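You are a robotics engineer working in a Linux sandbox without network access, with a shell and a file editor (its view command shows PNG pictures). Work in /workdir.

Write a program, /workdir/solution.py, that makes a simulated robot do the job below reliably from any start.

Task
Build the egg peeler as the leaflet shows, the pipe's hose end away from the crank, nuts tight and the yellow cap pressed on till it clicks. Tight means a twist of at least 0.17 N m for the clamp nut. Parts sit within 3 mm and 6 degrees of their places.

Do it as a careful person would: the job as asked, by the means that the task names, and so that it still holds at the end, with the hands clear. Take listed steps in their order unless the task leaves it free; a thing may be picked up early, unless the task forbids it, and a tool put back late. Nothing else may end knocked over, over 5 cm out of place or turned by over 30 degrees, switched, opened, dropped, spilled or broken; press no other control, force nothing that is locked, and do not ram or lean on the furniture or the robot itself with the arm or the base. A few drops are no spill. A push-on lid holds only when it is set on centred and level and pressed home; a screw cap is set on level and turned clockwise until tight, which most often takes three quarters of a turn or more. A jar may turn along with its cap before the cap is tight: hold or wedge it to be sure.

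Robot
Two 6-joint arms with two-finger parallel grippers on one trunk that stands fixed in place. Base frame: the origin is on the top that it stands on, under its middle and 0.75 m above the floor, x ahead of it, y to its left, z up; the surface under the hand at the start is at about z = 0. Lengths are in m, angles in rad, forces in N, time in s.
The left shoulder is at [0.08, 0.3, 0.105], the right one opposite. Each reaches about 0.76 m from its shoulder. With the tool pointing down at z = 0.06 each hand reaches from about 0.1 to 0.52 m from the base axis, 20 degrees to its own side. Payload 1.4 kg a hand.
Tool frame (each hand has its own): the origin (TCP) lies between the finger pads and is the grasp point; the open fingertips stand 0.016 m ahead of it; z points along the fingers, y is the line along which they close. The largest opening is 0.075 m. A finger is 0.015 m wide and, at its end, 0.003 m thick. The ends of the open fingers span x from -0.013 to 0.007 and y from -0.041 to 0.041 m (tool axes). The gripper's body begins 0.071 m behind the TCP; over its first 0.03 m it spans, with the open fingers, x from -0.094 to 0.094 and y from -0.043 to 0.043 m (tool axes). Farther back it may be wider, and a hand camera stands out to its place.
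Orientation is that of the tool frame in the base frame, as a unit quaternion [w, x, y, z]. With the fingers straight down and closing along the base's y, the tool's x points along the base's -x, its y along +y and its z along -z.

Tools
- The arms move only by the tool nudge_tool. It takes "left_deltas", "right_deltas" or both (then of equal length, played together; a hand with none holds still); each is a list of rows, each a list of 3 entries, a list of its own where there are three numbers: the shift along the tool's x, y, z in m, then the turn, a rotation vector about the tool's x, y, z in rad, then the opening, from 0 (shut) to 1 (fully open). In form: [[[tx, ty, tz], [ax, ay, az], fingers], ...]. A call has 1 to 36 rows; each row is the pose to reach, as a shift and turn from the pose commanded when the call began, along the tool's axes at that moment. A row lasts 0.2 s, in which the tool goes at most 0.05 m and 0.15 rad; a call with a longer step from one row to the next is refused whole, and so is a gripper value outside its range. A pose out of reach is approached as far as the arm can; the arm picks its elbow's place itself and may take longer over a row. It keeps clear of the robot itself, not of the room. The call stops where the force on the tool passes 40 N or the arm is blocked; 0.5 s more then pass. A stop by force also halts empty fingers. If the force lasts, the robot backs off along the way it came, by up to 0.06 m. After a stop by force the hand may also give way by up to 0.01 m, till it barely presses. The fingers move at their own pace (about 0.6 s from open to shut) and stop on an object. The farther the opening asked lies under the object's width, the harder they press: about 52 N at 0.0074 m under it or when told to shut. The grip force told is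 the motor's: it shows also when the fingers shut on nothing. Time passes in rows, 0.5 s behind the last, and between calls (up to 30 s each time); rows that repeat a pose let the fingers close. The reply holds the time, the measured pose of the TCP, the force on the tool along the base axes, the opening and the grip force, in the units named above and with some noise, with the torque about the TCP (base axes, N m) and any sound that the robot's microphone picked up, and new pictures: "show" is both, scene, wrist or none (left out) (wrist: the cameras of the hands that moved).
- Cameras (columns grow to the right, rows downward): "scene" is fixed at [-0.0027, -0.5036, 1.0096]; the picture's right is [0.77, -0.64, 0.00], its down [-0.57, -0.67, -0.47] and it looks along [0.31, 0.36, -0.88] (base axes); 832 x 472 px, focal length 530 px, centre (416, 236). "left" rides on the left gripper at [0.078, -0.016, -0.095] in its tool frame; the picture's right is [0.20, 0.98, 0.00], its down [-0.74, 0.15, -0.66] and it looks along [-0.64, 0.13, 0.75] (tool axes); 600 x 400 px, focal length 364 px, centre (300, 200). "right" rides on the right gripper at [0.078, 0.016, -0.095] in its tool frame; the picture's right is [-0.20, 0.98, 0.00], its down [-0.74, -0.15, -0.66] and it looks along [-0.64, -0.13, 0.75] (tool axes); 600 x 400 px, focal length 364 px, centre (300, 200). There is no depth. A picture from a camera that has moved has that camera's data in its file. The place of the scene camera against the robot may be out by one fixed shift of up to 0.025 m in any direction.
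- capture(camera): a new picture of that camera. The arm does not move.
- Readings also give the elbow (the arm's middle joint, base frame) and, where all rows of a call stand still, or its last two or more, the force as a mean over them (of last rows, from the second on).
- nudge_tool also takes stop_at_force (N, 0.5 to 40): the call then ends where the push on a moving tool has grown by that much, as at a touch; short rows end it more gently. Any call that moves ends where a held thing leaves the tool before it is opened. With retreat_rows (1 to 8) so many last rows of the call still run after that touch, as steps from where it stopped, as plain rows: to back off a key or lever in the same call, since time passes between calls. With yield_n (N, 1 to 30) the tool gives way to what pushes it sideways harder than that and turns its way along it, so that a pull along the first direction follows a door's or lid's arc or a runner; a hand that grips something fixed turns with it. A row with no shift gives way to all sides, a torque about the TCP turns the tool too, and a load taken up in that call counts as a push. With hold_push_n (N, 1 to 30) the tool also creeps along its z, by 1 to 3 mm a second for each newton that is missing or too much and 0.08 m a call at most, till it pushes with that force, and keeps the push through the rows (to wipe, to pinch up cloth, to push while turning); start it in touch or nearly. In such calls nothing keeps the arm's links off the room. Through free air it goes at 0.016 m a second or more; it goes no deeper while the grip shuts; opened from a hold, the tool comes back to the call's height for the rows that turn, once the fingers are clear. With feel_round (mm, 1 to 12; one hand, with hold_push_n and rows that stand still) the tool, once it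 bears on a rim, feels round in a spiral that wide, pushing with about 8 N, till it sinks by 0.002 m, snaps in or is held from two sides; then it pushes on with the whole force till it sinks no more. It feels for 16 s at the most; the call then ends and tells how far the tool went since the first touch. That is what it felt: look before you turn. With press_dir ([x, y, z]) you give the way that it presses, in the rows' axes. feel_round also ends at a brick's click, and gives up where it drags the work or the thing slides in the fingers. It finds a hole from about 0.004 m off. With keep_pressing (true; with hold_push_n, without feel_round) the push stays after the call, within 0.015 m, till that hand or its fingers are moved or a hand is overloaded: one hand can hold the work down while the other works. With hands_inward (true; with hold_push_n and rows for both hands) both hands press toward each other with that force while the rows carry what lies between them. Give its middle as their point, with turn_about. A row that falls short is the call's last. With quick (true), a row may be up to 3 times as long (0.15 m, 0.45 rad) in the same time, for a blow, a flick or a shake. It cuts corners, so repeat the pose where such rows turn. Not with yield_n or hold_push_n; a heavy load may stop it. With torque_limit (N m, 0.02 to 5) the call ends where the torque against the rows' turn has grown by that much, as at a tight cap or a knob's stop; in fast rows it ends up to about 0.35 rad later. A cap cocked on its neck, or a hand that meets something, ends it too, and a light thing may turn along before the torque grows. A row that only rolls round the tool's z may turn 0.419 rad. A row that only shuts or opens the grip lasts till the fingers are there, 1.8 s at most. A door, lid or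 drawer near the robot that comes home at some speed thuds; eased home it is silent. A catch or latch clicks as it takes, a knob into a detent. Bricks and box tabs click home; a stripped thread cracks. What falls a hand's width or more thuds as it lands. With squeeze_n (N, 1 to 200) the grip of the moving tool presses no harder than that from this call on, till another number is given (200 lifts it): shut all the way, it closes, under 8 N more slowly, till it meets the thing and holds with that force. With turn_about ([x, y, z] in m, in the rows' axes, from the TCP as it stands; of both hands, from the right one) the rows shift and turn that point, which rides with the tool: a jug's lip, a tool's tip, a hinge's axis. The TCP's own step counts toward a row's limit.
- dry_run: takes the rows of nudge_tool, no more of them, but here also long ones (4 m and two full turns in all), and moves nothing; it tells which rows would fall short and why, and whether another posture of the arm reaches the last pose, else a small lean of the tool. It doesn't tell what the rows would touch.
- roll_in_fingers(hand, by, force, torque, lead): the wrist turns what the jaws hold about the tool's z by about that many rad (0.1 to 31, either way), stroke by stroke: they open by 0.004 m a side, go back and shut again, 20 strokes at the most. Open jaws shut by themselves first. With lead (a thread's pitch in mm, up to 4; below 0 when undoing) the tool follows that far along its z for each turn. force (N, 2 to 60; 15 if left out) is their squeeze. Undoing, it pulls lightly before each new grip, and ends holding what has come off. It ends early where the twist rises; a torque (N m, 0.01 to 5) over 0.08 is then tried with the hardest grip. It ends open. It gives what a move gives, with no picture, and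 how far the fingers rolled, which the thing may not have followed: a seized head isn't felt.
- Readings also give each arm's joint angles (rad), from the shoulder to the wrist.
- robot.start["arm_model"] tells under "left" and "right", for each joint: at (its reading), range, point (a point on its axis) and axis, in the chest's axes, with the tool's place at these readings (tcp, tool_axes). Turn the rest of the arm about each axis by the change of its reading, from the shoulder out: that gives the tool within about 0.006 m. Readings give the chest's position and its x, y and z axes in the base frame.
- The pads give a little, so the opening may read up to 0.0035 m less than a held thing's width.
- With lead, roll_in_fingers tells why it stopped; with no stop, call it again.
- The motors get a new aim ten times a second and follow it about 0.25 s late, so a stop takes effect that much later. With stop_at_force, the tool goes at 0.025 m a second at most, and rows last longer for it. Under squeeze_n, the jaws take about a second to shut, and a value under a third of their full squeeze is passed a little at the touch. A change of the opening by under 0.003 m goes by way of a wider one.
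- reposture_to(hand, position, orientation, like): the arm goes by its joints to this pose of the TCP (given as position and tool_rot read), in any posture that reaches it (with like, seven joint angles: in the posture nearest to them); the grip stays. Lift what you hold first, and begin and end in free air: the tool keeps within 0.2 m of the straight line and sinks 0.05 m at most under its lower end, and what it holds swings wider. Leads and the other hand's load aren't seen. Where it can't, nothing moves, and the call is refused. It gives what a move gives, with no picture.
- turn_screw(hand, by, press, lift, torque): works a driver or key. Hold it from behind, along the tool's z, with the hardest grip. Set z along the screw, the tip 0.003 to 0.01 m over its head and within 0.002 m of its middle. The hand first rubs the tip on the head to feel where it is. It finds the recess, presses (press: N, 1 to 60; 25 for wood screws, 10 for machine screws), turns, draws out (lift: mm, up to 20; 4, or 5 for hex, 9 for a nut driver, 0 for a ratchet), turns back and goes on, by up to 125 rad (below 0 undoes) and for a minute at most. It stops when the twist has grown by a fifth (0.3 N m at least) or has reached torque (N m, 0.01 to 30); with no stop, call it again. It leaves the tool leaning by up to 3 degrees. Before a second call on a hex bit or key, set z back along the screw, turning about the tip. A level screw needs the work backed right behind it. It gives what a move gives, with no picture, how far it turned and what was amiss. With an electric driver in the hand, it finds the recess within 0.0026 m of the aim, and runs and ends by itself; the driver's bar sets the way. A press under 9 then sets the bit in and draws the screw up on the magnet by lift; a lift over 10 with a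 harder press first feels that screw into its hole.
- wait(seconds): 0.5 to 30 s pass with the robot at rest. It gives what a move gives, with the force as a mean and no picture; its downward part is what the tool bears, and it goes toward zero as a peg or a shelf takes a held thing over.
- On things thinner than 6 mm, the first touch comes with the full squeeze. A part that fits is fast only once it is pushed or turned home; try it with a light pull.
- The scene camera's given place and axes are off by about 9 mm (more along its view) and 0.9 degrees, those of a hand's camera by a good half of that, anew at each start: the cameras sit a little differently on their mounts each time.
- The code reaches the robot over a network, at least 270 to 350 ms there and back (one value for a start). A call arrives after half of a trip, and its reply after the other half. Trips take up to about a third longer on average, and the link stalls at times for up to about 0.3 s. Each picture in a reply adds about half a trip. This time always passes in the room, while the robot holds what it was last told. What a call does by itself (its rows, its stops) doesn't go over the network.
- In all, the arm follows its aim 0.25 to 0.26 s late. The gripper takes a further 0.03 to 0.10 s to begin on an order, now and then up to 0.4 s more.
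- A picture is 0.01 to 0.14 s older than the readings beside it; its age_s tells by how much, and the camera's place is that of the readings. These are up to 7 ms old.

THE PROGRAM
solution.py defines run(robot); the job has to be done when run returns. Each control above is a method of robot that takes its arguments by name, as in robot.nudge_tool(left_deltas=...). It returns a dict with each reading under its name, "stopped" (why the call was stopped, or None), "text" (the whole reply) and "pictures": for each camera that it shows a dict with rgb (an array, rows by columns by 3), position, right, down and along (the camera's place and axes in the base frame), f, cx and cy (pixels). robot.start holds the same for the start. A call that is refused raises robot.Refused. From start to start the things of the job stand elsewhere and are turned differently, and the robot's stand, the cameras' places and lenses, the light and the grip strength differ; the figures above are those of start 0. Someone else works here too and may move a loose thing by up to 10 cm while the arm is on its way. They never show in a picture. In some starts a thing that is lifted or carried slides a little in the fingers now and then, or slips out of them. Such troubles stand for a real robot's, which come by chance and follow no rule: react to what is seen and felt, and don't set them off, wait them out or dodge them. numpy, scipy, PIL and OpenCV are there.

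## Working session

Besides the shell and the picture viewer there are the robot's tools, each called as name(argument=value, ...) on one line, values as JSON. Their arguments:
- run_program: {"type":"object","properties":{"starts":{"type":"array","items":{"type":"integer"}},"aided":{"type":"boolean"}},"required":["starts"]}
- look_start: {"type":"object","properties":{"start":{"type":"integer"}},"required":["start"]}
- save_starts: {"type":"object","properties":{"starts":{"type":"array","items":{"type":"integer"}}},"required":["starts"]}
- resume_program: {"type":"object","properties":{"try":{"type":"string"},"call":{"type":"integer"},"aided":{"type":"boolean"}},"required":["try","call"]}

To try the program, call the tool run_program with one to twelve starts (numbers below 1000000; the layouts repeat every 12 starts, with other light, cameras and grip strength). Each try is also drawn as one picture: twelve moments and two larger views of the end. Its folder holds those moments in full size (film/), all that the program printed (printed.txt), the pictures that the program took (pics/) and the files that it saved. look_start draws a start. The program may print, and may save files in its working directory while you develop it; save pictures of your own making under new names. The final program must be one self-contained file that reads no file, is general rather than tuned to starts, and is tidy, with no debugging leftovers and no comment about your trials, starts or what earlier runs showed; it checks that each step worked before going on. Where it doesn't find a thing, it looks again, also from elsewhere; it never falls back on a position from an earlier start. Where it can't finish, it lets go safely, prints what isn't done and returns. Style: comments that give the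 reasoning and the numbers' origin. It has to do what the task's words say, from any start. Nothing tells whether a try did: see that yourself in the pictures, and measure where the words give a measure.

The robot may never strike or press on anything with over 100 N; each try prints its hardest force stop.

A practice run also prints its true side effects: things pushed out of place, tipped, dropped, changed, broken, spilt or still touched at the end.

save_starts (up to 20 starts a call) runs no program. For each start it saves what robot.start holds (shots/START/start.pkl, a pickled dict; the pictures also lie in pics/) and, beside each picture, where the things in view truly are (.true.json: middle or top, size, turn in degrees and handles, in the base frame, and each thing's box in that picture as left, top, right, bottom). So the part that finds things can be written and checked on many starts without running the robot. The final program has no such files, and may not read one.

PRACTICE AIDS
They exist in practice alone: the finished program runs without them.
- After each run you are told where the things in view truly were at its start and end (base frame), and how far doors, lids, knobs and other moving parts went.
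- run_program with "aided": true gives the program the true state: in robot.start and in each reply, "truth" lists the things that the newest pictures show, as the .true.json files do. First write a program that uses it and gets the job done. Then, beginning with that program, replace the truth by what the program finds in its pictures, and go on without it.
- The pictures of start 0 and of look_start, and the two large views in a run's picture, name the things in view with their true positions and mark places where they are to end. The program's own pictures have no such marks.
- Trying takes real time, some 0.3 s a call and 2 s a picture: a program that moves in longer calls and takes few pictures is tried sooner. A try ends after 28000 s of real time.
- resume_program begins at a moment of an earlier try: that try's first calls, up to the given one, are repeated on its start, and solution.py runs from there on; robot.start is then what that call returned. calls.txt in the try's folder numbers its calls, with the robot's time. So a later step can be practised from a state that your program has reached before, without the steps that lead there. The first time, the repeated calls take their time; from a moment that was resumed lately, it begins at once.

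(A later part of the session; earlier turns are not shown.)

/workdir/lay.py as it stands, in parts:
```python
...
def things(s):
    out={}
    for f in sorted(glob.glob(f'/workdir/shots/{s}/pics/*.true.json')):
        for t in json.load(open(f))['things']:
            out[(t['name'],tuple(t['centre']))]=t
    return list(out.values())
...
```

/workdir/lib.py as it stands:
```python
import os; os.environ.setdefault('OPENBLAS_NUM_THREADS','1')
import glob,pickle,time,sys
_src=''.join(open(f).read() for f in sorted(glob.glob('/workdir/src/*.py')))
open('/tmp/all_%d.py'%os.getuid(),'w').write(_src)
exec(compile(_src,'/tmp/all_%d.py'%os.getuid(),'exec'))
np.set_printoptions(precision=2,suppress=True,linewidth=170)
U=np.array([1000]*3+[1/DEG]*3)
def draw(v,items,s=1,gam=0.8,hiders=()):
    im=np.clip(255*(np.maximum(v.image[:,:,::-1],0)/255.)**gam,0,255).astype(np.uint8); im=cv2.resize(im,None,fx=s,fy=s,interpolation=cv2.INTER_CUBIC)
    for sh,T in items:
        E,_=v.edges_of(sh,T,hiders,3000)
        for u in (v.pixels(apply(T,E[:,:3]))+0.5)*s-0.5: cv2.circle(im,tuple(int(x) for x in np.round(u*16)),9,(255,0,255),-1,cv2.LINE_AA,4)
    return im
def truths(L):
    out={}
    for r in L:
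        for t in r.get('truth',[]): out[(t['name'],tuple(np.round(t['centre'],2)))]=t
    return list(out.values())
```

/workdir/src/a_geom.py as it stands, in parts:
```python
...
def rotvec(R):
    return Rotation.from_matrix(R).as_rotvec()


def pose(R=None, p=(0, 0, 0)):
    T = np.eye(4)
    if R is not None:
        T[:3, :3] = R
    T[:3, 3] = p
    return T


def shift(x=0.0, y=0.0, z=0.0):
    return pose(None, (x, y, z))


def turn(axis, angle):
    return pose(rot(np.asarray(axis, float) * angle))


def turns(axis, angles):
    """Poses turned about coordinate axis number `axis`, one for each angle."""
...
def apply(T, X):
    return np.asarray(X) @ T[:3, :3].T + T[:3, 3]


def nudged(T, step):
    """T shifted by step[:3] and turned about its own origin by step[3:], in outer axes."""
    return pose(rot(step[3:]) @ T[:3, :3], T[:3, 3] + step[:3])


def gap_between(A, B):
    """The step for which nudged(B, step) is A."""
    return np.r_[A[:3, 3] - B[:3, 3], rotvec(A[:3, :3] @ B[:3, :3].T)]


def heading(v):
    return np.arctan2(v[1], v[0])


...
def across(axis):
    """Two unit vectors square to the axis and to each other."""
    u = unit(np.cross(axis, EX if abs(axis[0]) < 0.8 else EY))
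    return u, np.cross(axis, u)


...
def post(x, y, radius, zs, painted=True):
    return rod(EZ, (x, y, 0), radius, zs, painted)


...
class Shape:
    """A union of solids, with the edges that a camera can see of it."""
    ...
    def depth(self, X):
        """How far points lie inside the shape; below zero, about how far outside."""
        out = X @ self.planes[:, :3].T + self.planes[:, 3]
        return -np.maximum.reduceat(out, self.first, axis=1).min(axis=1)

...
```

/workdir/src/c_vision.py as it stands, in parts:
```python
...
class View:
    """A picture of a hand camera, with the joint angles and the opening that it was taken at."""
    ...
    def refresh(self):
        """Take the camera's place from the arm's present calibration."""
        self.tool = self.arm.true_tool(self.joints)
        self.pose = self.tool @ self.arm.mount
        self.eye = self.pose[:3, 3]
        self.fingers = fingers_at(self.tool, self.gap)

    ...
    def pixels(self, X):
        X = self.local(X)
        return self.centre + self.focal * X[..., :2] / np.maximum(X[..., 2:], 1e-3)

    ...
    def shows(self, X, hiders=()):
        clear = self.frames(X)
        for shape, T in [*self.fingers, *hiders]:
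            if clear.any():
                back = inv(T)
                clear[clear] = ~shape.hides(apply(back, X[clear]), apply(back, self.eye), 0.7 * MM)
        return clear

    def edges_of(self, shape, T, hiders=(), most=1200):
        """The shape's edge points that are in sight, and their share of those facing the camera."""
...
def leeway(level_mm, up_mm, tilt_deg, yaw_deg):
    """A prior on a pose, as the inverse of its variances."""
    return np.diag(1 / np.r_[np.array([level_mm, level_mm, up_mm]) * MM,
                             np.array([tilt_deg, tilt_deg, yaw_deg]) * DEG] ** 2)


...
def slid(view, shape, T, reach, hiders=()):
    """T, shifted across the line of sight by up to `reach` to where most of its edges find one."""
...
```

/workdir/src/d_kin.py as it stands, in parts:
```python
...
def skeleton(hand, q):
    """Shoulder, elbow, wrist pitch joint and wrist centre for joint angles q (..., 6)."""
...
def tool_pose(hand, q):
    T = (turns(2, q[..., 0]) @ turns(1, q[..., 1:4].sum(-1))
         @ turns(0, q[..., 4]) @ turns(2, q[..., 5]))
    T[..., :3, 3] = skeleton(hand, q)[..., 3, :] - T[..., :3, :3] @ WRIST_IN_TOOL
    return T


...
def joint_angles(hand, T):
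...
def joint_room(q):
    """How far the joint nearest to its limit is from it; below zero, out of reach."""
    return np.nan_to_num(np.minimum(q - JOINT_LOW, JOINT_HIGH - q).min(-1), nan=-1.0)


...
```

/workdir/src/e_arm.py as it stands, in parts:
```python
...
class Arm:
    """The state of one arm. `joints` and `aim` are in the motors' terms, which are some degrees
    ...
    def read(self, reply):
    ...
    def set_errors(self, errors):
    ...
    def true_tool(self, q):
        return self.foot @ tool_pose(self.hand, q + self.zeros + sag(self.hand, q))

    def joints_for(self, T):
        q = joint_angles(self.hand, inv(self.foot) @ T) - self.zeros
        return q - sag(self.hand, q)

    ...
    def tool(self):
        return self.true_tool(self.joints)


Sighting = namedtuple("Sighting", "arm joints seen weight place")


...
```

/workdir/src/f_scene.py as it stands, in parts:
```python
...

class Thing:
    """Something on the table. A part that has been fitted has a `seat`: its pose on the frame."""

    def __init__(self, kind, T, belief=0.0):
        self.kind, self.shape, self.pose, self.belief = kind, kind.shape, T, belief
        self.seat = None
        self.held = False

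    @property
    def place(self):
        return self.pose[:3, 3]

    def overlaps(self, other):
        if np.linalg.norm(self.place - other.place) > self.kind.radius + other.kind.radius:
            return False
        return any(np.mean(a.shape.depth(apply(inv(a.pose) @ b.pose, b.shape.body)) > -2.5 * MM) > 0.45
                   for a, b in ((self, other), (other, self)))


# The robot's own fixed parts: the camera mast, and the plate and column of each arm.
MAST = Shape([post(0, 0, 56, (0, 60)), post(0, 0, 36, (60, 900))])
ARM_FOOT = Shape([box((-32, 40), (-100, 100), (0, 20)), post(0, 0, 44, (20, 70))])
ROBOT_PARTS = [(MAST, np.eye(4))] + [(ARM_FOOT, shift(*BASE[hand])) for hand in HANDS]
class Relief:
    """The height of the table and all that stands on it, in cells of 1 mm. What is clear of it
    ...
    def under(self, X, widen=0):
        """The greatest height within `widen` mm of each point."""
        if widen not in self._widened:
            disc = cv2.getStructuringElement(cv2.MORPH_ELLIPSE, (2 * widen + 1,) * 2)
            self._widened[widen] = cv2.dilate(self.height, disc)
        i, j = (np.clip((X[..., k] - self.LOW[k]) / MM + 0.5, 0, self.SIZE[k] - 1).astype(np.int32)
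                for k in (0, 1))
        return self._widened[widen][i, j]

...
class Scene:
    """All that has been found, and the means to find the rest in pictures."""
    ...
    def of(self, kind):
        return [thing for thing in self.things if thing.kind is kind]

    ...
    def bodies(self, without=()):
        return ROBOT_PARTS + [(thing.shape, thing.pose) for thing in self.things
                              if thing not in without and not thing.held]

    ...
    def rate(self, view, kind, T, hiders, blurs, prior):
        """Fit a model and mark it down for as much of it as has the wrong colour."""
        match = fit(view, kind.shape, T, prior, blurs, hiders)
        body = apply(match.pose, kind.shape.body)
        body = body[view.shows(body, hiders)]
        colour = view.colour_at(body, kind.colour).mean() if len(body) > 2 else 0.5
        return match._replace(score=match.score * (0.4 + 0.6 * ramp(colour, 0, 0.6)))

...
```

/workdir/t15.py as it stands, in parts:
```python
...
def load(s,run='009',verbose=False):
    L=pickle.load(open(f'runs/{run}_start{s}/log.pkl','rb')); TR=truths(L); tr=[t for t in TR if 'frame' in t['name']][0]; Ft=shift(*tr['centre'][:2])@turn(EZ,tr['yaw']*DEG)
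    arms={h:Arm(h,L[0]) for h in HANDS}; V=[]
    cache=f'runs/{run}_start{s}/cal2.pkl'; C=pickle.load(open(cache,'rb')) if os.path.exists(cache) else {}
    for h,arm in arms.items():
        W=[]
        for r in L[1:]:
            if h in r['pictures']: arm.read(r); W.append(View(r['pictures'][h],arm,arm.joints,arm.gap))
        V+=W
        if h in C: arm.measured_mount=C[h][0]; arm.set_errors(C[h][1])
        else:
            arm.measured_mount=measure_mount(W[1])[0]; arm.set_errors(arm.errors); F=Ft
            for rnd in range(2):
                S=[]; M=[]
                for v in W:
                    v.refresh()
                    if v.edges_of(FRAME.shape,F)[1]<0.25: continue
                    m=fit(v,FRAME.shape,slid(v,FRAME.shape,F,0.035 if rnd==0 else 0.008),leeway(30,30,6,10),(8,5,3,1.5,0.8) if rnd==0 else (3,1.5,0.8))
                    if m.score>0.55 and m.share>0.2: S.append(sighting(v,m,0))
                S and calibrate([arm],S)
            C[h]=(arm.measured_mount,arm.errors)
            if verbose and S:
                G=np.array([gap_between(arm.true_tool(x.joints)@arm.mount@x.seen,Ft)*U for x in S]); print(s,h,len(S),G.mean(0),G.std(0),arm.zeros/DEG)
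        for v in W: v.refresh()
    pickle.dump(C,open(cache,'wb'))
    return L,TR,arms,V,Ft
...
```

```bash
cd /workdir; cat > src/g_reach.py <<'EOF'


# ---------------------------------------------------------------- room for the gripper

FULL_GAP = 0.075


def points_along(corners, pairs, step):
    ends = np.array(corners, float)[np.array(pairs)]
    return np.vstack([np.linspace(a, b, int(np.linalg.norm(a - b) / step) + 2) for a, b in ends]) * MM


TIP_POINTS = points_along(FINGER_TIP, [(0, 1), (2, 3), (0, 4), (1, 5), (2, 6), (3, 7)], 3.5)
ROOT_POINTS = points_along(FINGER_ROOT + [(-12, 5.7, -12), (-38, 20, -70)],
                           [(0, 4), (1, 5), (2, 6), (3, 7), (8, 9)], 7)
# The body as the data sheet gives it, and the wrist behind it, both 8 mm small sideways.
BODY_POINTS = MM * np.array([*itertools.product(np.linspace(-86, 86, 10), (-35, -12, 12, 35), (-71,)),
                             *itertools.product((-88, -44, 0, 44, 92), (-38, 38), (-100, -125)),
                             *itertools.product((-84, -4), (-40, 40), (-150, -195))])


def placed(tools, points):
    tools = np.float32(tools)
    return np.float32(points) @ np.swapaxes(tools[..., :3, :3], -1, -2) + tools[..., None, :3, 3]


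def clearance(relief, tools, gap, widen, load=None):
    """How high the gripper and its load are over all that stands within `widen` mm of them.
    Where its points are sparser, the relief is widened further to close the gaps."""
    found = [relief.clearance(placed(tools, BODY_POINTS), widen + 10)]
    for side in BOTH:
        finger = tools.copy()
        finger[..., :3, 3] += tools[..., :3, 1] * side * np.asarray(gap)[..., None] / 2
        found += [relief.clearance(placed(finger, TIP_POINTS * [1, side, 1]), widen),
                  relief.clearance(placed(finger, ROOT_POINTS * [1, side, 1]), widen + 2)]
    if load is not None:
        found.append(relief.clearance(placed(tools, load), widen + 2))
    return np.min(found, axis=0)


def ease(q):
    """How far (rad) a posture is from the joints' ends and from a straight elbow."""
    return np.minimum(joint_room(q), np.nan_to_num(q[..., 2] + FOREARM_BEND) - 0.22)


def crowding(hand, q):
    """How much nearer than is comfortable (m) the hand is to its own arm's column and upper arm.
    The distances are those below which the robot's dry runs begin to refuse poses."""
    shoulder, elbow, _, wrist = np.moveaxis(skeleton(hand, q), -2, 0)
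    X = placed(tool_pose(hand, q), MM * np.array([(0, -38, 0), (0, 38, 0), (-70, -38, -60), (-70, 38, -60),
                                                  (-44, 0, -110), (80, -25, -90), (80, 25, -90)]))
    keep = MM * np.array([85, 85, 85, 85, 148, 80, 80])
    arm = [BASE[hand] + 0 * shoulder, shoulder, 0.7 * shoulder + 0.3 * elbow, 0.4 * shoulder + 0.6 * elbow]
    return np.max([(keep - np.linalg.norm(X - point[..., None, :], axis=-1)).max(-1) for point in arm], axis=0)


# ---------------------------------------------------------------- grasps

# A pinch is a line through a part on which the pads can close: a point of it (mm), its
# direction, the part's width there, and a cost for being off centre or less firm.
Pinch = namedtuple("Pinch", "centre axis width cost")


def pinches(axis, width, centres, cost=0.0):
    first = np.array(centres[0])
    return [Pinch(c, axis, width, cost + 0.025 * np.linalg.norm(c - first)) for c in centres]


PINCHES = {
    PAN: pinches(EY, 54, [(x, 0, 5) for x in (0, -14, 14, -28, 28)]),
    BLOCK: pinches(EX, 17.9, [(0, y, z) for y in (0, -6, 6) for z in (4, -4)])
    + pinches(EX, 17.9, [(0, y, 4) for y in (-27, 27)], 1.5),
    DRIVE: pinches(EY, 24, [(x, 0, 0) for x in (8, -6, 22, -20, 36)]),
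    IDLER: pinches(EY, 24, [(x, 0, 0) for x in (4, -10, 18, -24, 32)]),
    CLAMP: pinches(EX, 7.7, [(0, 0, z) for z in (0, 8, 18)])
    + pinches(EY, 22.6, [(0, 0, z) for z in (4, 16, 26)], 2) + pinches(EZ, 8.3, [(0, 24, -16)], 3),
    NUT: pinches(EY, 22.8, [(0, 0, 0)]) + pinches(EZ, 14, [(0, 0, 0)], 2),
    GUARD: pinches(EY, 3.8, [(x, 0, 10) for x in (0, -14, 14, -28, 28)])
    + pinches(EZ, 41.6, [(x, 0, 0) for x in (0, 20, 40)], 1),
    SPACER: pinches(EY, 22, [(0, 0, z) for z in (3, 0, 7)]),
    WHEEL: pinches(EY, 23.8, [(0, 0, 5)]) + pinches(EZ, 8, [(-30, 0, -6)], 3),
    CAP: pinches(EY, 19.8, [(0, 0, -1)]),
    PIPE: pinches(EY, 12, [(x, 0, 0) for x in (-12, 2, -26, 16, -40)]),
}


class Grasps:
    """All ways to hold a kind of part: tool poses in its frame, as [grasp, symmetry]. The same
    grasp may be taken under one symmetry and given up under another."""

    TILTS = np.arange(0, 360, 10) * DEG

    def __init__(self, kind):
        tools, self.width, self.cost = [], [], []
        for pinch in PINCHES[kind]:
            for spin, side in itertools.product(self._spins(kind), BOTH):
                y = side * pinch.axis
                x = across(y)[0]
                fan = spin @ pose(np.c_[x, y, np.cross(x, y)], np.array(pinch.centre) * MM) @ turns(1, self.TILTS)
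                for back in (4, 8, 11):  # the fingertips reach 16 mm less that past the pinch
                    tools += list(fan @ shift(z=-back * MM))
                    self.width += [pinch.width * MM] * len(fan)
                    self.cost += [pinch.cost + {4: 0, 8: 0.25, 11: 0.8}[back]] * len(fan)
        tools, self.width, self.cost = np.array(tools), np.array(self.width), np.array(self.cost)
        keep = [self._fits(kind, T, width) for T, width in zip(tools, self.width)]
        self.width, self.cost = self.width[keep], self.cost[keep]
        angles = np.arange(0, 360, 15) * DEG
        spins = [np.eye(4)] if kind.spin is None else turns(int(kind.spin.argmax()), angles)
        self.symmetries = np.array([spin @ twin for twin in kind.twins for spin in spins])
        self.tools = self.symmetries @ tools[keep][:, None]

    @staticmethod
    def _spins(kind):
        """The wheel's hub is round, but its handle makes each way of closing on it another grasp."""
        return turns(2, np.arange(0, 180, 15) * DEG) if kind is WHEEL else [np.eye(4)]

    @staticmethod
    def _fits(kind, T, width):
        finger = np.vstack([TIP_POINTS, ROOT_POINTS])[::2] + [0, width / 2 + 4.5 * MM, 0]
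        points = np.vstack([finger, finger * [1, -1, 1], BODY_POINTS[:40]])
        return kind.shape.depth(apply(T, points)).max() < -1.2 * MM


GRASPS = {kind: Grasps(kind) for kind in PARTS}
EOF
cat > /tmp/p.py <<'EOF'
import re
s=open('/workdir/src/f_scene.py').read()
s=s.replace("""            disc = cv2.getStructuringElement(cv2.MORPH_ELLIPSE, (2 * widen + 1,) * 2)
            self._widened[widen] = cv2.dilate(self.height, disc)
""","""            self._widened[widen] = cv2.dilate(self.height, np.ones((2 * widen + 1,) * 2, np.uint8))
""")
open('/workdir/src/f_scene.py','w').write(s)
EOF
python /tmp/p.py; python -c "
import time; t=time.time()
from lib import *
print(time.time()-t)
for k,g in GRASPS.items(): print(k.name,g.tools.shape[:2])
print(len(TIP_POINTS),len(ROOT_POINTS),len(BODY_POINTS))
K={k.name:k for k in PARTS+(FRAME,TRAY,LEAFLET)}
B=ROBOT_PARTS+[(K[n].shape,T) for n,T in pickle.load(open('runs/009_start1/things.pkl','rb'))]
t=time.time(); R=Relief(B); print(time.time()-t); t=time.time(); R.under(np.zeros((1,3)),11); print(time.time()-t)
cv2.imwrite('v/a.png',np.uint8(np.clip(R.height[200:1100,200:1600][::-1,::-1]/0.11,0,1)**0.5*255)[::2,::2])
"
```

```text
1.8460919857025146
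shell pan (988, 2)
bearing block (1720, 2)
drive roller (908, 24)
idle roller (904, 24)
bearing clamp (858, 2)
clamp nut (432, 48)
side guard (1684, 4)
spacer (648, 48)
crank wheel (1455, 1)
spindle cap (216, 24)
spray pipe (1080, 24)
52 58 68
0.020682573318481445
0.011310577392578125
```

View /workdir/v/a.png

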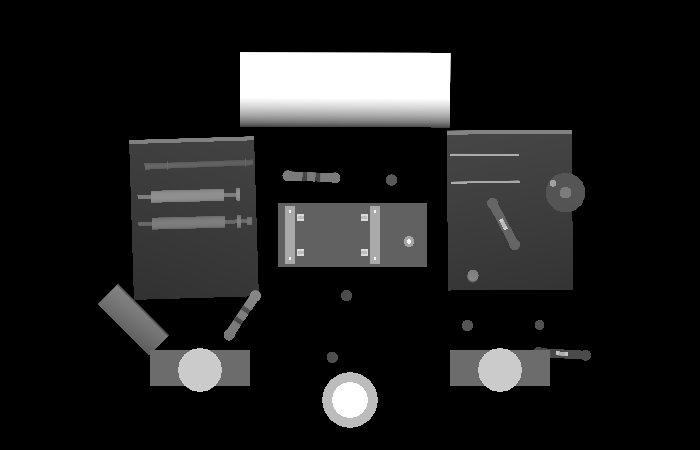

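```bash
cd /workdir; python -c "
import cv2
im=cv2.imread('shots/1/pics/000_scene.png'); cv2.imwrite('v/a.png',cv2.resize(im[300:472,300:520],None,fx=3.5,fy=3.5,interpolation=cv2.INTER_CUBIC))"
```

```text
(no output)
```

View /workdir/v/a.png

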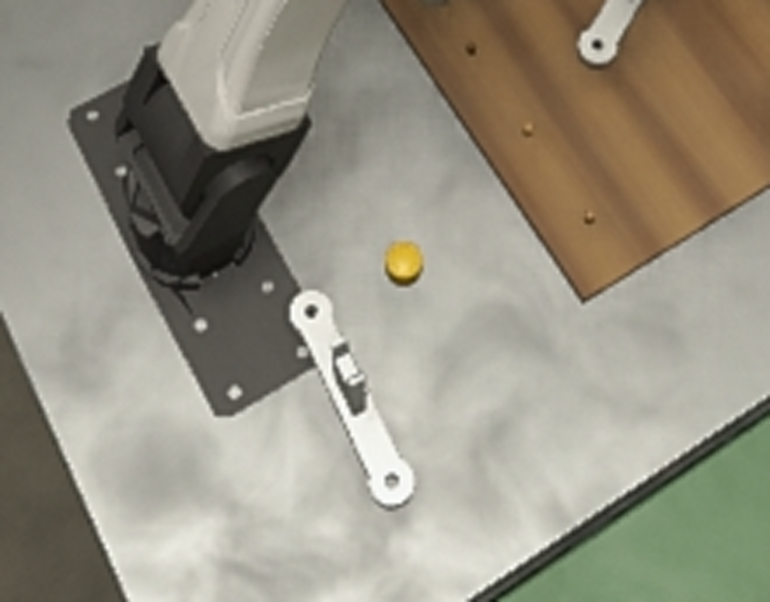

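```bash
cd /workdir; python - <<'EOF'
s=open('/workdir/src/f_scene.py').read()
s=s.replace("""# The robot's own fixed parts: the camera mast, and the plate and column of each arm.
""","""# The robot's own fixed parts: the camera mast and the column of each arm.
""").replace("ARM_FOOT = Shape([box((-32, 40), (-100, 100), (0, 20)), post(0, 0, 44, (20, 70))])","ARM_FOOT = Shape([post(0, 0, 42, (0, 70))])")
s=s.replace("""class Thing:""","""def laid_flat(T):
    return shift(*T[:2, 3]) @ turn(EZ, heading(T[:, 0]))


class Thing:""")
open('/workdir/src/f_scene.py','w').write(s)
EOF
cat > src/h_motion.py <<'EOF'


# ---------------------------------------------------------------- moving the arms

class Trouble(Exception):
    """A step did not work out; the job looks again and decides what to do about it."""


ROW_SHIFT, ROW_TURN, MOST_ROWS = 0.047, 0.142, 36  # just inside the limits of nudge_tool
LIFTED = np.array([0, -0.25, 1.55, 1.35, 0, 0])  # a posture with the hand high over everything


def strides(tools):
    """The lengths of the steps along a path of poses, in rows at full speed."""
    moved = np.linalg.norm(np.diff(tools[..., :3, 3], axis=-2), axis=-1)
    cosine = ((tools[..., 1:, :3, :3] * tools[..., :-1, :3, :3]).sum((-1, -2)) - 1) / 2
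    return np.maximum(moved / ROW_SHIFT, np.arccos(np.clip(cosine, -1, 1)) / ROW_TURN)


def through(postures, n):
    """A path with n steps from each posture (along the second last axis) to the next."""
    legs = np.linspace(postures[..., :-1, :], postures[..., 1:, :], n, endpoint=False, axis=-2)
    return np.concatenate([legs.reshape(*postures.shape[:-2], -1, 6), postures[..., -1:, :]], axis=-2)


def straight(A, B, n=12):
    step = gap_between(B, A)
    return np.array([nudged(A, s * step) for s in np.linspace(0, 1, n + 1)])


def paced(hand, path, pace, rows=None):
    """Rows along a path of postures that start and end gently and peak at `pace` of full speed."""
    along = np.r_[0, np.cumsum(strides(tool_pose(hand, path)) + 1e-9)]
    rows = rows or int(1.45 * along[-1] / pace) + 2
    speed = np.sin(np.pi * (np.arange(rows) + 0.5) / rows) ** 0.75
    at = along[-1] * np.cumsum(speed) / speed.sum()
    return tool_pose(hand, np.transpose([np.interp(at, along, angles) for angles in path.T]))


def ways_up(q):
    """Postures over q, from q itself to ones that clear everything."""
    high = LIFTED + q * [1, 0, 0, 0, 0, 1]
    return np.array([q + share * (high - q) - [0, back, 0, 0, 0, 0]
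                     for share, back in ((0, 0), (0, 0.1), (0, 0.22), (0, 0.4), (0.2, 0.08), (0.5, 0.1), (1, 0))])


class Rig:
    """The robot's controls. Poses handed to it are true poses; see Arm."""

    def __init__(self, robot):
        self.robot = robot
        self.arms = [Arm(hand, robot.start) for hand in HANDS]

    def call(self, control, **arguments):
        reply = getattr(self.robot, control)(**arguments)
        for arm in self.arms:
            arm.read(reply)
        return reply

    def play(self, rows, **options):
        """Run rows, given per arm as poses in the motors' terms; tell whether all went through."""
        length = max(len(poses) for poses in rows.values())
        for first in range(0, length, MOST_ROWS):
            part = {arm: poses[np.minimum(np.arange(first, min(first + MOST_ROWS, length)), len(poses) - 1)]
                    for arm, poses in rows.items()}
            deltas = {arm.hand + "_deltas": [[T[:3, 3].tolist(), rotvec(T[:3, :3]).tolist(), arm.opening]
                                             for T in inv(arm.aim) @ poses] for arm, poses in part.items()}
            self.reply = self.call("nudge_tool", show="none", **deltas, **options)
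            cut = self.reply["stopped"] or any("reach" in key for key in self.reply)
            for arm, poses in part.items():
                # After a stop, or a call that felt its way, the robot aims at where it is.
                arm.aim = arm.reading if cut or "hold_push_n" in options else poses[-1]
            if cut:
                return False
        return True

    def glide(self, arm, T, pace=0.3, **options):
        """Go straight to T, keeping the small lead that the aim has over the tool."""
        path = arm.joints_for(straight(arm.tool, T))
        if joint_room(path[1:]).min() < -0.02:
            raise Trouble("a pose is out of reach")
        path += joint_angles(arm.hand, arm.aim) - path[0]
        return self.play({arm: paced(arm.hand, path, pace)}, **options)

    def settle(self, arm, T, within=0.7 * MM):
        """Reach T closely: the joints' friction leaves each move a little short."""
        for _ in range(4):
            off = gap_between(T, arm.tool)
            if np.linalg.norm(off[:3]) < within and np.linalg.norm(off[3:]) < 12 * within:
                break
            self.glide(arm, T)

    def route(self, arm, goal, relief):
        """The cheapest of some ways through the air, by its length and by how close it passes."""
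        start = joint_angles(arm.hand, arm.aim)
        paths = through(np.array([[start, a, b, goal] for a in ways_up(start) for b in ways_up(goal)]), 12)
        paths = paths[joint_room(paths[:, 2:-2]).min(1) > min(0.01, joint_room(start), joint_room(goal)) - 1e-6]
        tools = arm.true_tool(paths)
        steps = strides(tools)
        load = arm.load_points()
        near, wide = (clearance(relief, tools, arm.gap, widen, load) for widen in (1, 9))
        allowed = np.minimum(near[:, [0, -1]].min(1, keepdims=True), 0) - 1.5 * MM
        low = np.minimum(wide, tools[..., 2, 3] - 0.06)  # small things may lie where none is known
        risk = np.clip(0.025 - low, 0, 0.04) + 2 * np.maximum(crowding(arm.hand, paths), 0)
        cost = (steps * (1 + 150 * (risk[:, 1:] + risk[:, :-1]))).sum(1) + 1e4 * (near < allowed).any(1)
        if cost.min() >= 1e4:
            raise Trouble("no clear way")
        return paths[cost.argmin()]

    def travel(self, goals, relief):
        rows = {arm: paced(arm.hand, self.route(arm, goal, relief), 0.75 if arm.load else 0.95)
                for arm, goal in goals.items()}
        if not self.play(rows):
            raise Trouble("a move was cut short: " + str(self.reply["stopped"]))

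    def grip(self, arm, gap):
        arm.opening = float(np.clip(gap / FULL_GAP, 0, 1))
        self.play({arm: arm.aim[None]})

    def look(self, arm):
        picture = self.call("capture", camera=arm.hand)["pictures"][arm.hand]
        return View(picture, arm, arm.joints, arm.gap)
EOF
python - <<'EOF'
s=open('/workdir/src/e_arm.py').read()
s=s.replace('''        return self.true_tool(self.joints)
''','''        return self.true_tool(self.joints)

    def load_points(self):
        return None if self.load is None else apply(self.hold, self.load.shape.edges[::4, :3])
''')
open('/workdir/src/e_arm.py','w').write(s)
EOF
cat > src/i_job.py <<'EOF'


# ---------------------------------------------------------------- the leaflet

# A step puts a kind of part on a seat (mm, in the frame); the part first meets what guides it
# `entry` mm higher.
Step = namedtuple("Step", "kind seat entry")
MIDDLE = sum(PIERS) / 2


def steps_of(kind, places, entry):
    return [Step(kind, shift(*np.array(place) * MM), entry * MM) for place in places]


STEPS = (steps_of(PAN, [(MIDDLE, 0, 30)], 66)
         + steps_of(BLOCK, [(x, 0, 62) for x in PIERS], 50)
         + steps_of(DRIVE, [(MIDDLE, -ROLLER_Y, 61.5)], 18)
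         + steps_of(IDLER, [(MIDDLE, ROLLER_Y, 61.5)], 18)
         + steps_of(CLAMP, [(x, 0, 95) for x in PIERS], 24)
         + steps_of(NUT, [(x, y * STUD_Y, 90.3) for x in PIERS for y in BOTH], 16)
         + steps_of(GUARD, [(MIDDLE, y * GUARD_Y, 80.8) for y in BOTH], 22)
         + steps_of(SPACER, [(*SPINDLE_XY, 60.5)], 58)
         + steps_of(WHEEL, [(*SPINDLE_XY, 83.5)], 32)
         + steps_of(CAP, [(*SPINDLE_XY, 103.5)], 10)
         + steps_of(PIPE, [(MIDDLE, 0, 131)], 14))

APPROACH = 0.03
PARKED = {hand: np.array([0.75 * side, -0.45, 1.6, 1.3, 0, 0]) for hand, side in SIDE.items()}


def grasp_costs(arm, kind, T, relief, spare, rise, wanted=None):
    """What each grasp [grasp, symmetry] of a part at T costs this arm; infinite if the hand has
    no room with `spare` more opening, or can't also hold the part `rise` higher."""
    grasps = GRASPS[kind]
    cost = np.full(grasps.tools.shape[:2], np.inf)
    up = T[2, :3] @ grasps.tools[..., :3, :3]
    chosen = (up[..., 2] < -0.55) & (np.abs(up[..., 1]) < 0.5)
    if wanted is not None:
        chosen &= wanted[:, None]
    index = np.argwhere(chosen)
    tools = T @ grasps.tools[chosen]
    room = ease(arm.joints_for(shift(z=rise) @ tools))
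    index, tools, room = (a[room > 0.02] for a in (index, tools, room))
    q = arm.joints_for(tools)
    room = np.minimum(room, ease(q))
    gap = grasps.width[index[:, 0]] + spare
    fits = (room > 0.02) & (clearance(relief, tools, gap, 0) > 1.2 * MM)
    index, tools, room, q, gap = (a[fits] for a in (index, tools, room, q, gap))
    tight = sum(clearance(relief, tools, gap, widen) < above * MM for widen, above in ((2, 2), (5, 3.5)))
    cost[tuple(index.T)] = (0.7 * tight + 6 * np.maximum(0.2 - room, 0) + 2 * (1 + tools[:, 2, 2])
                            + 6 * tools[:, 2, 1] ** 2 + 150 * np.maximum(crowding(arm.hand, q), 0))
    return cost


Carry = namedtuple("Carry", "cost arm grasp width target")


class Job(Rig):

    def __init__(self, robot):
        super().__init__(robot)
        self.scene = Scene()

    def relief(self, without=()):
        return Relief(self.scene.bodies(without))

    def plan(self, thing, step, arms):
        grasps, relief = GRASPS[thing.kind], self.relief([thing])
        goal = self.scene.frame.pose @ step.seat
        best = None
        for arm in arms:
            give = grasp_costs(arm, thing.kind, goal, relief, 4 * MM, step.entry + 0.01)
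            take = grasp_costs(arm, thing.kind, thing.pose, relief, 8 * MM, 0.025, np.isfinite(give).any(1))
            cost = grasps.cost + 1.5 * give.min(1) + take.min(1)
            k = cost.argmin()
            if np.isfinite(cost[k]) and (best is None or cost[k] < best.cost):
                best = Carry(cost[k], arm, grasps.tools[k, take[k].argmin()], grasps.width[k],
                             goal @ grasps.tools[k, give[k].argmin()])
        return best

    def refit(self, view, thing, reach):
        hiders = self.scene.hiders(view, thing.pose, thing.kind.radius, [thing])
        prior = leeway(6, 3, 5, 8)
        matches = [self.scene.rate(view, thing.kind, T, hiders, (6, 4, 2.5, 1.5, 0.8), prior)
                   for T in (thing.pose, slid(view, thing.shape, thing.pose, reach, hiders))]
        return max(matches, key=lambda match: match.score)

    def fit_load(self, view):
        """The pose of the held part in the tool frame. The pads centre it and set it square to
        them; it may lie anywhere between them, and pivot about the line on which they close."""
        arm = view.arm
        axes = np.kron(np.eye(2), view.tool[:3, :3])
        prior = axes @ np.diag(1 / np.r_[np.array([3, 0.4, 1.5]) * MM, np.array([1.5, 4, 1.5]) * DEG] ** 2) @ axes.T
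        match = self.scene.rate(view, arm.load.kind, view.tool @ arm.hold, (), (9, 6, 4, 2.5, 1.5, 0.8), prior)
        return match._replace(pose=inv(view.tool) @ match.pose)

    def fit_frame(self, view, reach):
        arm, frame = view.arm, self.scene.frame
        hiders = self.scene.hiders(view, frame.pose, FRAME.radius, [frame])
        if arm.load:
            hiders.append((arm.load.shape, view.tool @ arm.hold))
        matches = [fit(view, FRAME.shape, T, leeway(10, 5, 1, 3), (6, 4, 2.5, 1.5, 0.8), hiders)
                   for T in (frame.pose, slid(view, FRAME.shape, frame.pose, reach, hiders))]
        return max(matches, key=lambda match: match.score)
EOF
cat >> lib.py <<'EOF'
KINDS={k.name:k for k in PARTS+(FRAME,TRAY,LEAFLET)}
def load_job(robot,s):
    J=Job(robot); C=pickle.load(open(f'/workdir/runs/009_start{s}/cal2.pkl','rb')); L0=pickle.load(open(f'/workdir/shots/{s}/start.pkl','rb'))
    for arm in J.arms:
        arm.first_joints=Arm(arm.hand,L0).joints; arm.measured_mount=C[arm.hand][0]; arm.set_errors(C[arm.hand][1])
    for n,T in pickle.load(open(f'/workdir/runs/009_start{s}/things.pkl','rb')):
        th=Thing(KINDS[n],T if KINDS[n] in PARTS else laid_flat(T),1)
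        if n=='tray': th.shape=FITTED_TRAYS['left' if T[1,3]>0 else 'right']
        J.scene.things.append(th)
    return J
class Fake:
    def __init__(s,n): s.start=pickle.load(open(f'/workdir/shots/{n}/start.pkl','rb'))
EOF
cat > t22.py <<'EOF'
from lib import *
s=int(sys.argv[1]); J=load_job(Fake(s),s); sc=J.scene
if len(sys.argv)>2: sc.frame.pose=shift(float(sys.argv[2]),float(sys.argv[3]))@turn(EZ,float(sys.argv[4])*DEG)
for st in STEPS:
    t=time.time(); C=[(J.plan(th,st,J.arms),th) for th in sc.of(st.kind) if th.seat is None]; ok=[c for c in C if c[0]]
    if not C: print(st.kind.name,'absent'); continue
    c,th=min(ok,key=lambda c:c[0].cost) if ok else C[0]
    print(st.kind.name,th.place*1000,f'{time.time()-t:.2f}s',c and (f'{c.cost:.2f}',c.arm.hand,c.grasp[:3,3]*1000,c.target[:3,2],c.arm.joints_for(c.target)))
    th.seat=st.seat; th.pose=sc.frame.pose@st.seat
EOF
python t22.py 1
```

```text
shell pan [161.13 432.91   8.19] 0.12s None
bearing block [446.33  77.32  12.76] 0.19s ('0.33', 'left', array([ 0.  , -1.39, 11.88]), array([ 0.17,  0.  , -0.98]), array([-0.6 ,  0.2 ,  1.78,  0.98, -0.13, -0.6 ]))
bearing block [169.65 215.38  14.4 ] 0.09s ('1.57', 'right', array([-0.  , -4.  , 10.93]), array([ 0.5 , -0.  , -0.87]), array([0.85, 0.16, 1.87, 0.74, 0.4 , 0.87]))
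drive roller [354.58 323.59  15.02] 0.12s ('2.64', 'left', array([-4.09,  0.  , 10.83]), array([ 0.25,  0.17, -0.95]), array([-1.03,  0.5 ,  1.44,  1.17, -0.34,  0.51]))
idle roller [408.33 325.45  23.32] 0.10s None
bearing clamp [ 351.72 -307.1    29.21] 0.18s ('1.38', 'right', array([ 0.  ,  2.57, 11.06]), array([ 0.64,  0.  , -0.77]), array([1.13, 0.68, 1.02, 1.09, 0.63, 1.12]))
bearing clamp [  92.47 -424.16   20.99] 0.09s ('5.60', 'right', array([0.69, 0.  , 7.94]), array([-0.  ,  0.17, -0.98]), array([ 0.77,  0.37,  1.44,  1.2 , -0.12, -0.71]))
clamp nut [439.97 -83.01   6.63] 0.66s ('4.32', 'left', array([ 0.97,  3.63, 10.34]), array([ 0.33,  0.09, -0.94]), array([-1.07, -0.12,  2.12,  1.02, -0.37,  1.81]))
clamp nut [208.59   7.04   2.74] 0.42s None
clamp nut [ 148.78 -234.77    5.2 ] 0.36s None
clamp nut [85.26 35.41  3.34] 0.15s None
side guard [ 435.93 -270.23   28.18] 0.19s ('0.31', 'right', array([ 0.69,  0.  , 13.94]), array([-0.  ,  0.17, -0.98]), array([ 0.98,  0.54,  1.21,  1.22, -0.09, -0.5 ]))
side guard [ 490.58 -269.57   28.93] 0.09s ('0.90', 'right', array([-16.74,   0.  ,  17.52]), array([-0.  ,  0.34, -0.94]), array([ 0.78,  0.55,  1.2 ,  1.13, -0.24, -0.67]))
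spacer [ 247.44 -245.7    16.16] 0.39s ('0.48', 'right', array([-0.98,  0.98, 14.88]), array([-0.  ,  0.17, -0.98]), array([ 0.65,  0.18,  1.8 ,  1.05, -0.13, -0.83]))
crank wheel [ 414.75 -431.01   14.26] 0.07s ('0.88', 'right', array([ 1.85,  0.49, 15.83]), array([-0.04,  0.17, -0.98]), array([ 0.38,  0.11,  1.86,  1.16, -0.16,  1.78]))
spindle cap [ 150.   -379.07    6.33] 0.12s None
spray pipe [471.69 287.33  10.47] 0.13s None
```

```bash
cd /workdir; cat > t23.py <<'EOF'
from t19 import *
for s in (4,10,5,1):
  for run in ('009','010'):
    if not os.path.exists(f'runs/{run}_start{s}/cal2.pkl'): continue
    L,TR,arms,V,F=load(s); C=pickle.load(open(f'runs/{run}_start{s}/cal2.pkl','rb'))
    for h,arm in arms.items(): arm.measured_mount=C[h][0]; arm.set_errors(C[h][1])
    for v in V: v.refresh()
    sc=Scene(); sc.things.append(Thing(FRAME,F)); print(s,run,arms['left'].zeros/DEG,arms['left'].errors[12:])
    things=[Thing(KINDS[n],T) for n,T in pickle.load(open(f'runs/009_start{s}/things.pkl','rb'))][1:]
    sc.things+=things
    for th in things:
        if th.kind is TRAY:
            sh=FITTED_TRAYS['left' if th.place[1]>0 else 'right']
            for v in V:
                if v.edges_of(sh,th.pose)[1]<0.5: continue
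                m=fit(v,sh,th.pose,leeway(30,30,6,10),(8,5,3,1.5,0.8),ROBOT_PARTS); print('   tray',v.arm.hand,f'{m.score:.2f} {m.share:.2f}',m.pose[:3,3]*1000,rotvec(m.pose[:3,:3])/DEG)
EOF
python t23.py
```

```text
4 009 [ 0.01  0.1   0.15 -2.53  0.16 -0.42] [ 0.    0.    0.39 -0.64 -0.47]
   tray left 0.41 0.54 [ 379.49 -320.87   -3.66] [-0.14 -0.99 -0.3 ]
   tray right 0.74 0.61 [ 380.54 -321.14   -0.48] [ 0.16 -0.09 -0.04]
   tray right 0.69 0.85 [ 379.43 -321.61   -1.51] [ 0.05 -0.08 -0.09]
   tray left 0.60 0.69 [379.76 311.88  -1.39] [-0.07 -0.13 -0.23]
   tray left 0.62 0.82 [379.94 310.76  -1.72] [ 0.15 -0.16 -0.45]
4 010 [ 0.01 -0.07  0.   -2.75  0.32 -0.66] [ 0.   -0.    0.18  0.17  0.51]
   tray left 0.41 0.54 [ 382.36 -320.75   -3.32] [-0.21 -1.06  0.07]
   tray right 0.74 0.62 [ 381.44 -320.31   -0.25] [ 0.1  -0.35 -0.23]
   tray right 0.69 0.85 [ 380.65 -320.05   -1.88] [ 0.31 -0.42 -0.14]
   tray left 0.60 0.69 [381.13 310.79  -0.43] [-0.12 -0.38 -0.04]
   tray left 0.62 0.83 [381.24 309.57  -0.89] [-0.12 -0.48 -0.31]
10 009 [0.01 0.19 0.13 2.13 0.04 1.1 ] [ 0.   -0.   -0.32 -0.5  -0.17]
   tray left 0.63 0.66 [381.47 310.01  -1.75] [-0.41 -0.03  0.04]
   tray left 0.69 0.82 [379.64 309.58  -3.05] [-0.5   0.17  0.02]
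   tray right 0.66 0.62 [376.45 319.75  -7.73] [ 0.38 -0.59  1.33]
   tray right 0.73 0.65 [ 381.05 -321.81   -1.49] [ 0.35 -0.1   0.89]
   tray right 0.69 0.76 [ 380.81 -321.14   -1.12] [ 0.13 -0.37  1.16]
10 010 [ 0.01 -0.07  0.05  2.26 -0.15  1.13] [-0.   -0.   -0.01 -0.57  0.52]
   tray left 0.62 0.66 [381.3  309.82  -1.3 ] [-0.34 -0.05  0.06]
   tray left 0.69 0.82 [380.89 310.16  -1.66] [-0.42 -0.02  0.04]
   tray right 0.66 0.62 [376.89 319.7   -7.08] [ 0.36 -0.54  1.29]
   tray right 0.73 0.65 [ 381.01 -321.49   -0.22] [ 0.24 -0.16  0.88]
   tray right 0.69 0.77 [ 380.95 -320.53   -0.59] [ 0.19 -0.38  1.17]
5 009 [ 0.01  0.21  0.24 -0.41  0.99 -3.37] [ 0.    0.    0.07 -0.73 -0.65]
   tray left 0.65 0.68 [379.72 311.06  -1.91] [-0.37  0.01 -0.11]
   tray left 0.72 0.82 [380.47 311.15  -2.04] [-0.38 -0.19 -0.3 ]
   tray right 0.68 0.58 [391.13 316.96  -5.66] [ 0.19 -0.51 -0.23]
   tray right 0.72 0.60 [ 381.4  -320.65   -0.72] [ 0.12 -0.45 -0.5 ]
   tray right 0.71 0.79 [ 379.41 -320.9    -1.85] [ 0.07 -0.23 -0.68]
5 010 [-0.    0.41 -0.05 -0.38  1.13 -3.54] [ 0.   -0.    0.01  0.11 -0.97]
   tray left 0.65 0.68 [380.35 310.91  -1.19] [-0.33 -0.23  0.13]
   tray left 0.71 0.82 [381.05 310.79  -1.29] [-0.35 -0.43 -0.1 ]
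   tray right 0.68 0.58 [392.08 317.56  -4.92] [ 0.34 -0.46 -0.34]
   tray right 0.72 0.60 [ 381.38 -320.2    -0.84] [ 0.14 -0.44 -0.57]
   tray right 0.71 0.80 [ 379.49 -319.63   -1.92] [ 0.32 -0.26 -0.69]
1 009 [0.01 0.17 0.2  2.   2.49 0.69] [ 0.    0.    0.04 -0.45 -0.36]
   tray left 0.65 0.71 [364.4  313.12  -2.24] [-0.47 -0.29  1.58]
   tray left 0.69 0.75 [363.67 312.6   -2.57] [-0.28 -0.01  1.59]
   tray right 0.58 0.48 [369.69 328.67  -9.1 ] [0.96 0.16 3.59]
   tray left 0.64 0.52 [ 376.73 -324.05   -2.44] [-0.24 -0.71 -0.27]
   tray right 0.71 0.64 [ 381.5  -320.12    0.04] [-0.08 -0.28  0.43]
   tray right 0.66 0.78 [ 380.2  -320.02   -2.34] [ 0.19 -0.27  0.47]
```

```bash
cd /workdir; cat > t24.py <<'EOF'
from t19 import *
ims=[]
for s in (0,2,9,4):
    L,TR,arms,V,F=load(s)
    if os.path.exists(f'runs/009_start{s}/things.pkl'): th=[T for n,T in pickle.load(open(f'runs/009_start{s}/things.pkl','rb')) if n=='leaflet']
    T=laid_flat(th[0]) if th else shift(.55,{0:0,2:.1}[s]); print(s,T[:3,3],heading(T[:,0])/DEG)
    sh=[v.edges_of(LEAFLET.shape,T)[1] for v in V]; o=np.argsort(sh)[::-1]
    ims.append(np.hstack([draw(V[k],[(LEAFLET.shape,T)]) for k in o[:2]]))
cv2.imwrite('v/a.png',cv2.resize(np.vstack(ims),None,fx=.75,fy=.75,interpolation=cv2.INTER_AREA))
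EOF
python t24.py; grep -l -i leaflet shots/*/pics/*.json runs/*/printed.txt | head -3
```

```text
0 [0.55 0.   0.  ] 0.0
2 [0.55 0.1  0.  ] 0.0
9 [0.5  0.11 0.  ] 0.25459426675019103
4 [0.55 0.01 0.  ] -0.7204123268309124
```

View /workdir/v/a.png

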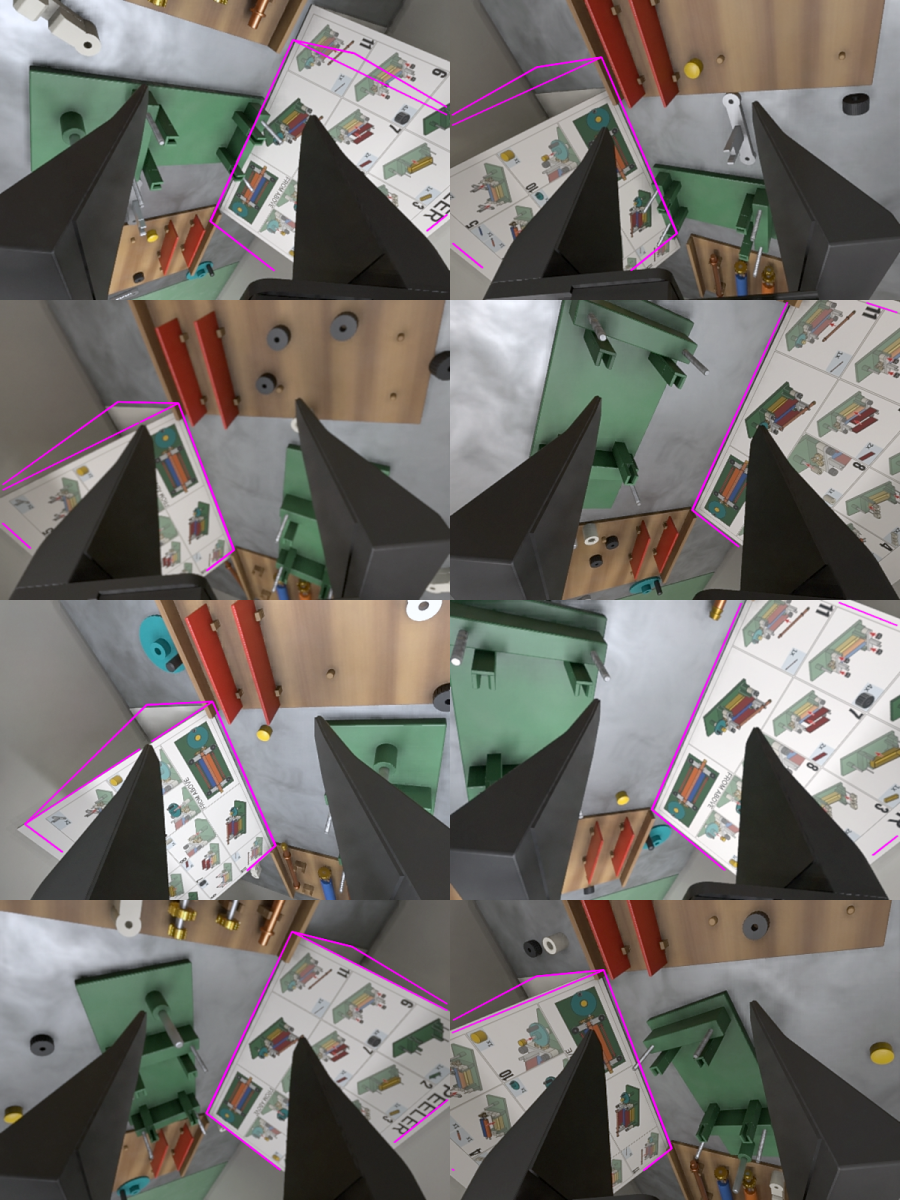

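```bash
cd /workdir; cat > t24.py <<'EOF'
from t19 import *
def ortho(v,x0,x1,y0,y1,z=0):
    xs,ys=np.arange(x1,x0,-.001),np.arange(y1,y0,-.001); X=np.stack([*np.meshgrid(xs,ys,indexing='ij'),np.full((len(xs),len(ys)),z)],-1); uv=np.float32(v.pixels(X))
    im=cv2.remap(draw(v,[]),uv[...,0],uv[...,1],cv2.INTER_LINEAR)
    for x in np.arange(.5,x1,.05): cv2.line(im,(0,int((x1-x)*1000)),(12,int((x1-x)*1000)),(0,0,255)); cv2.putText(im,f'{x:.2f}',(14,int((x1-x)*1000)+4),0,.35,(0,0,255))
    return im
ims=[]
for s,y in ((4,-.28),(9,-.18),(10,-.28),(0,-.22),(2,-.18),(3,-.38)):
    L,TR,arms,V,F=load(s); g=np.array([(x,yy,0) for x in np.arange(.58,.74,.02) for yy in np.arange(y-.1,y+.05,.02)])
    k=np.argmax([v.shows(g).sum()*(v.arm.hand=='right') for v in V]); ims.append(ortho(V[k],.48,.8,y-.15,y+.1505)[:320,:300])
cv2.imwrite('v/a.png',np.vstack([np.hstack(ims[:3]),np.hstack(ims[3:])]))
EOF
python t24.py
```

```text
(no output)
```

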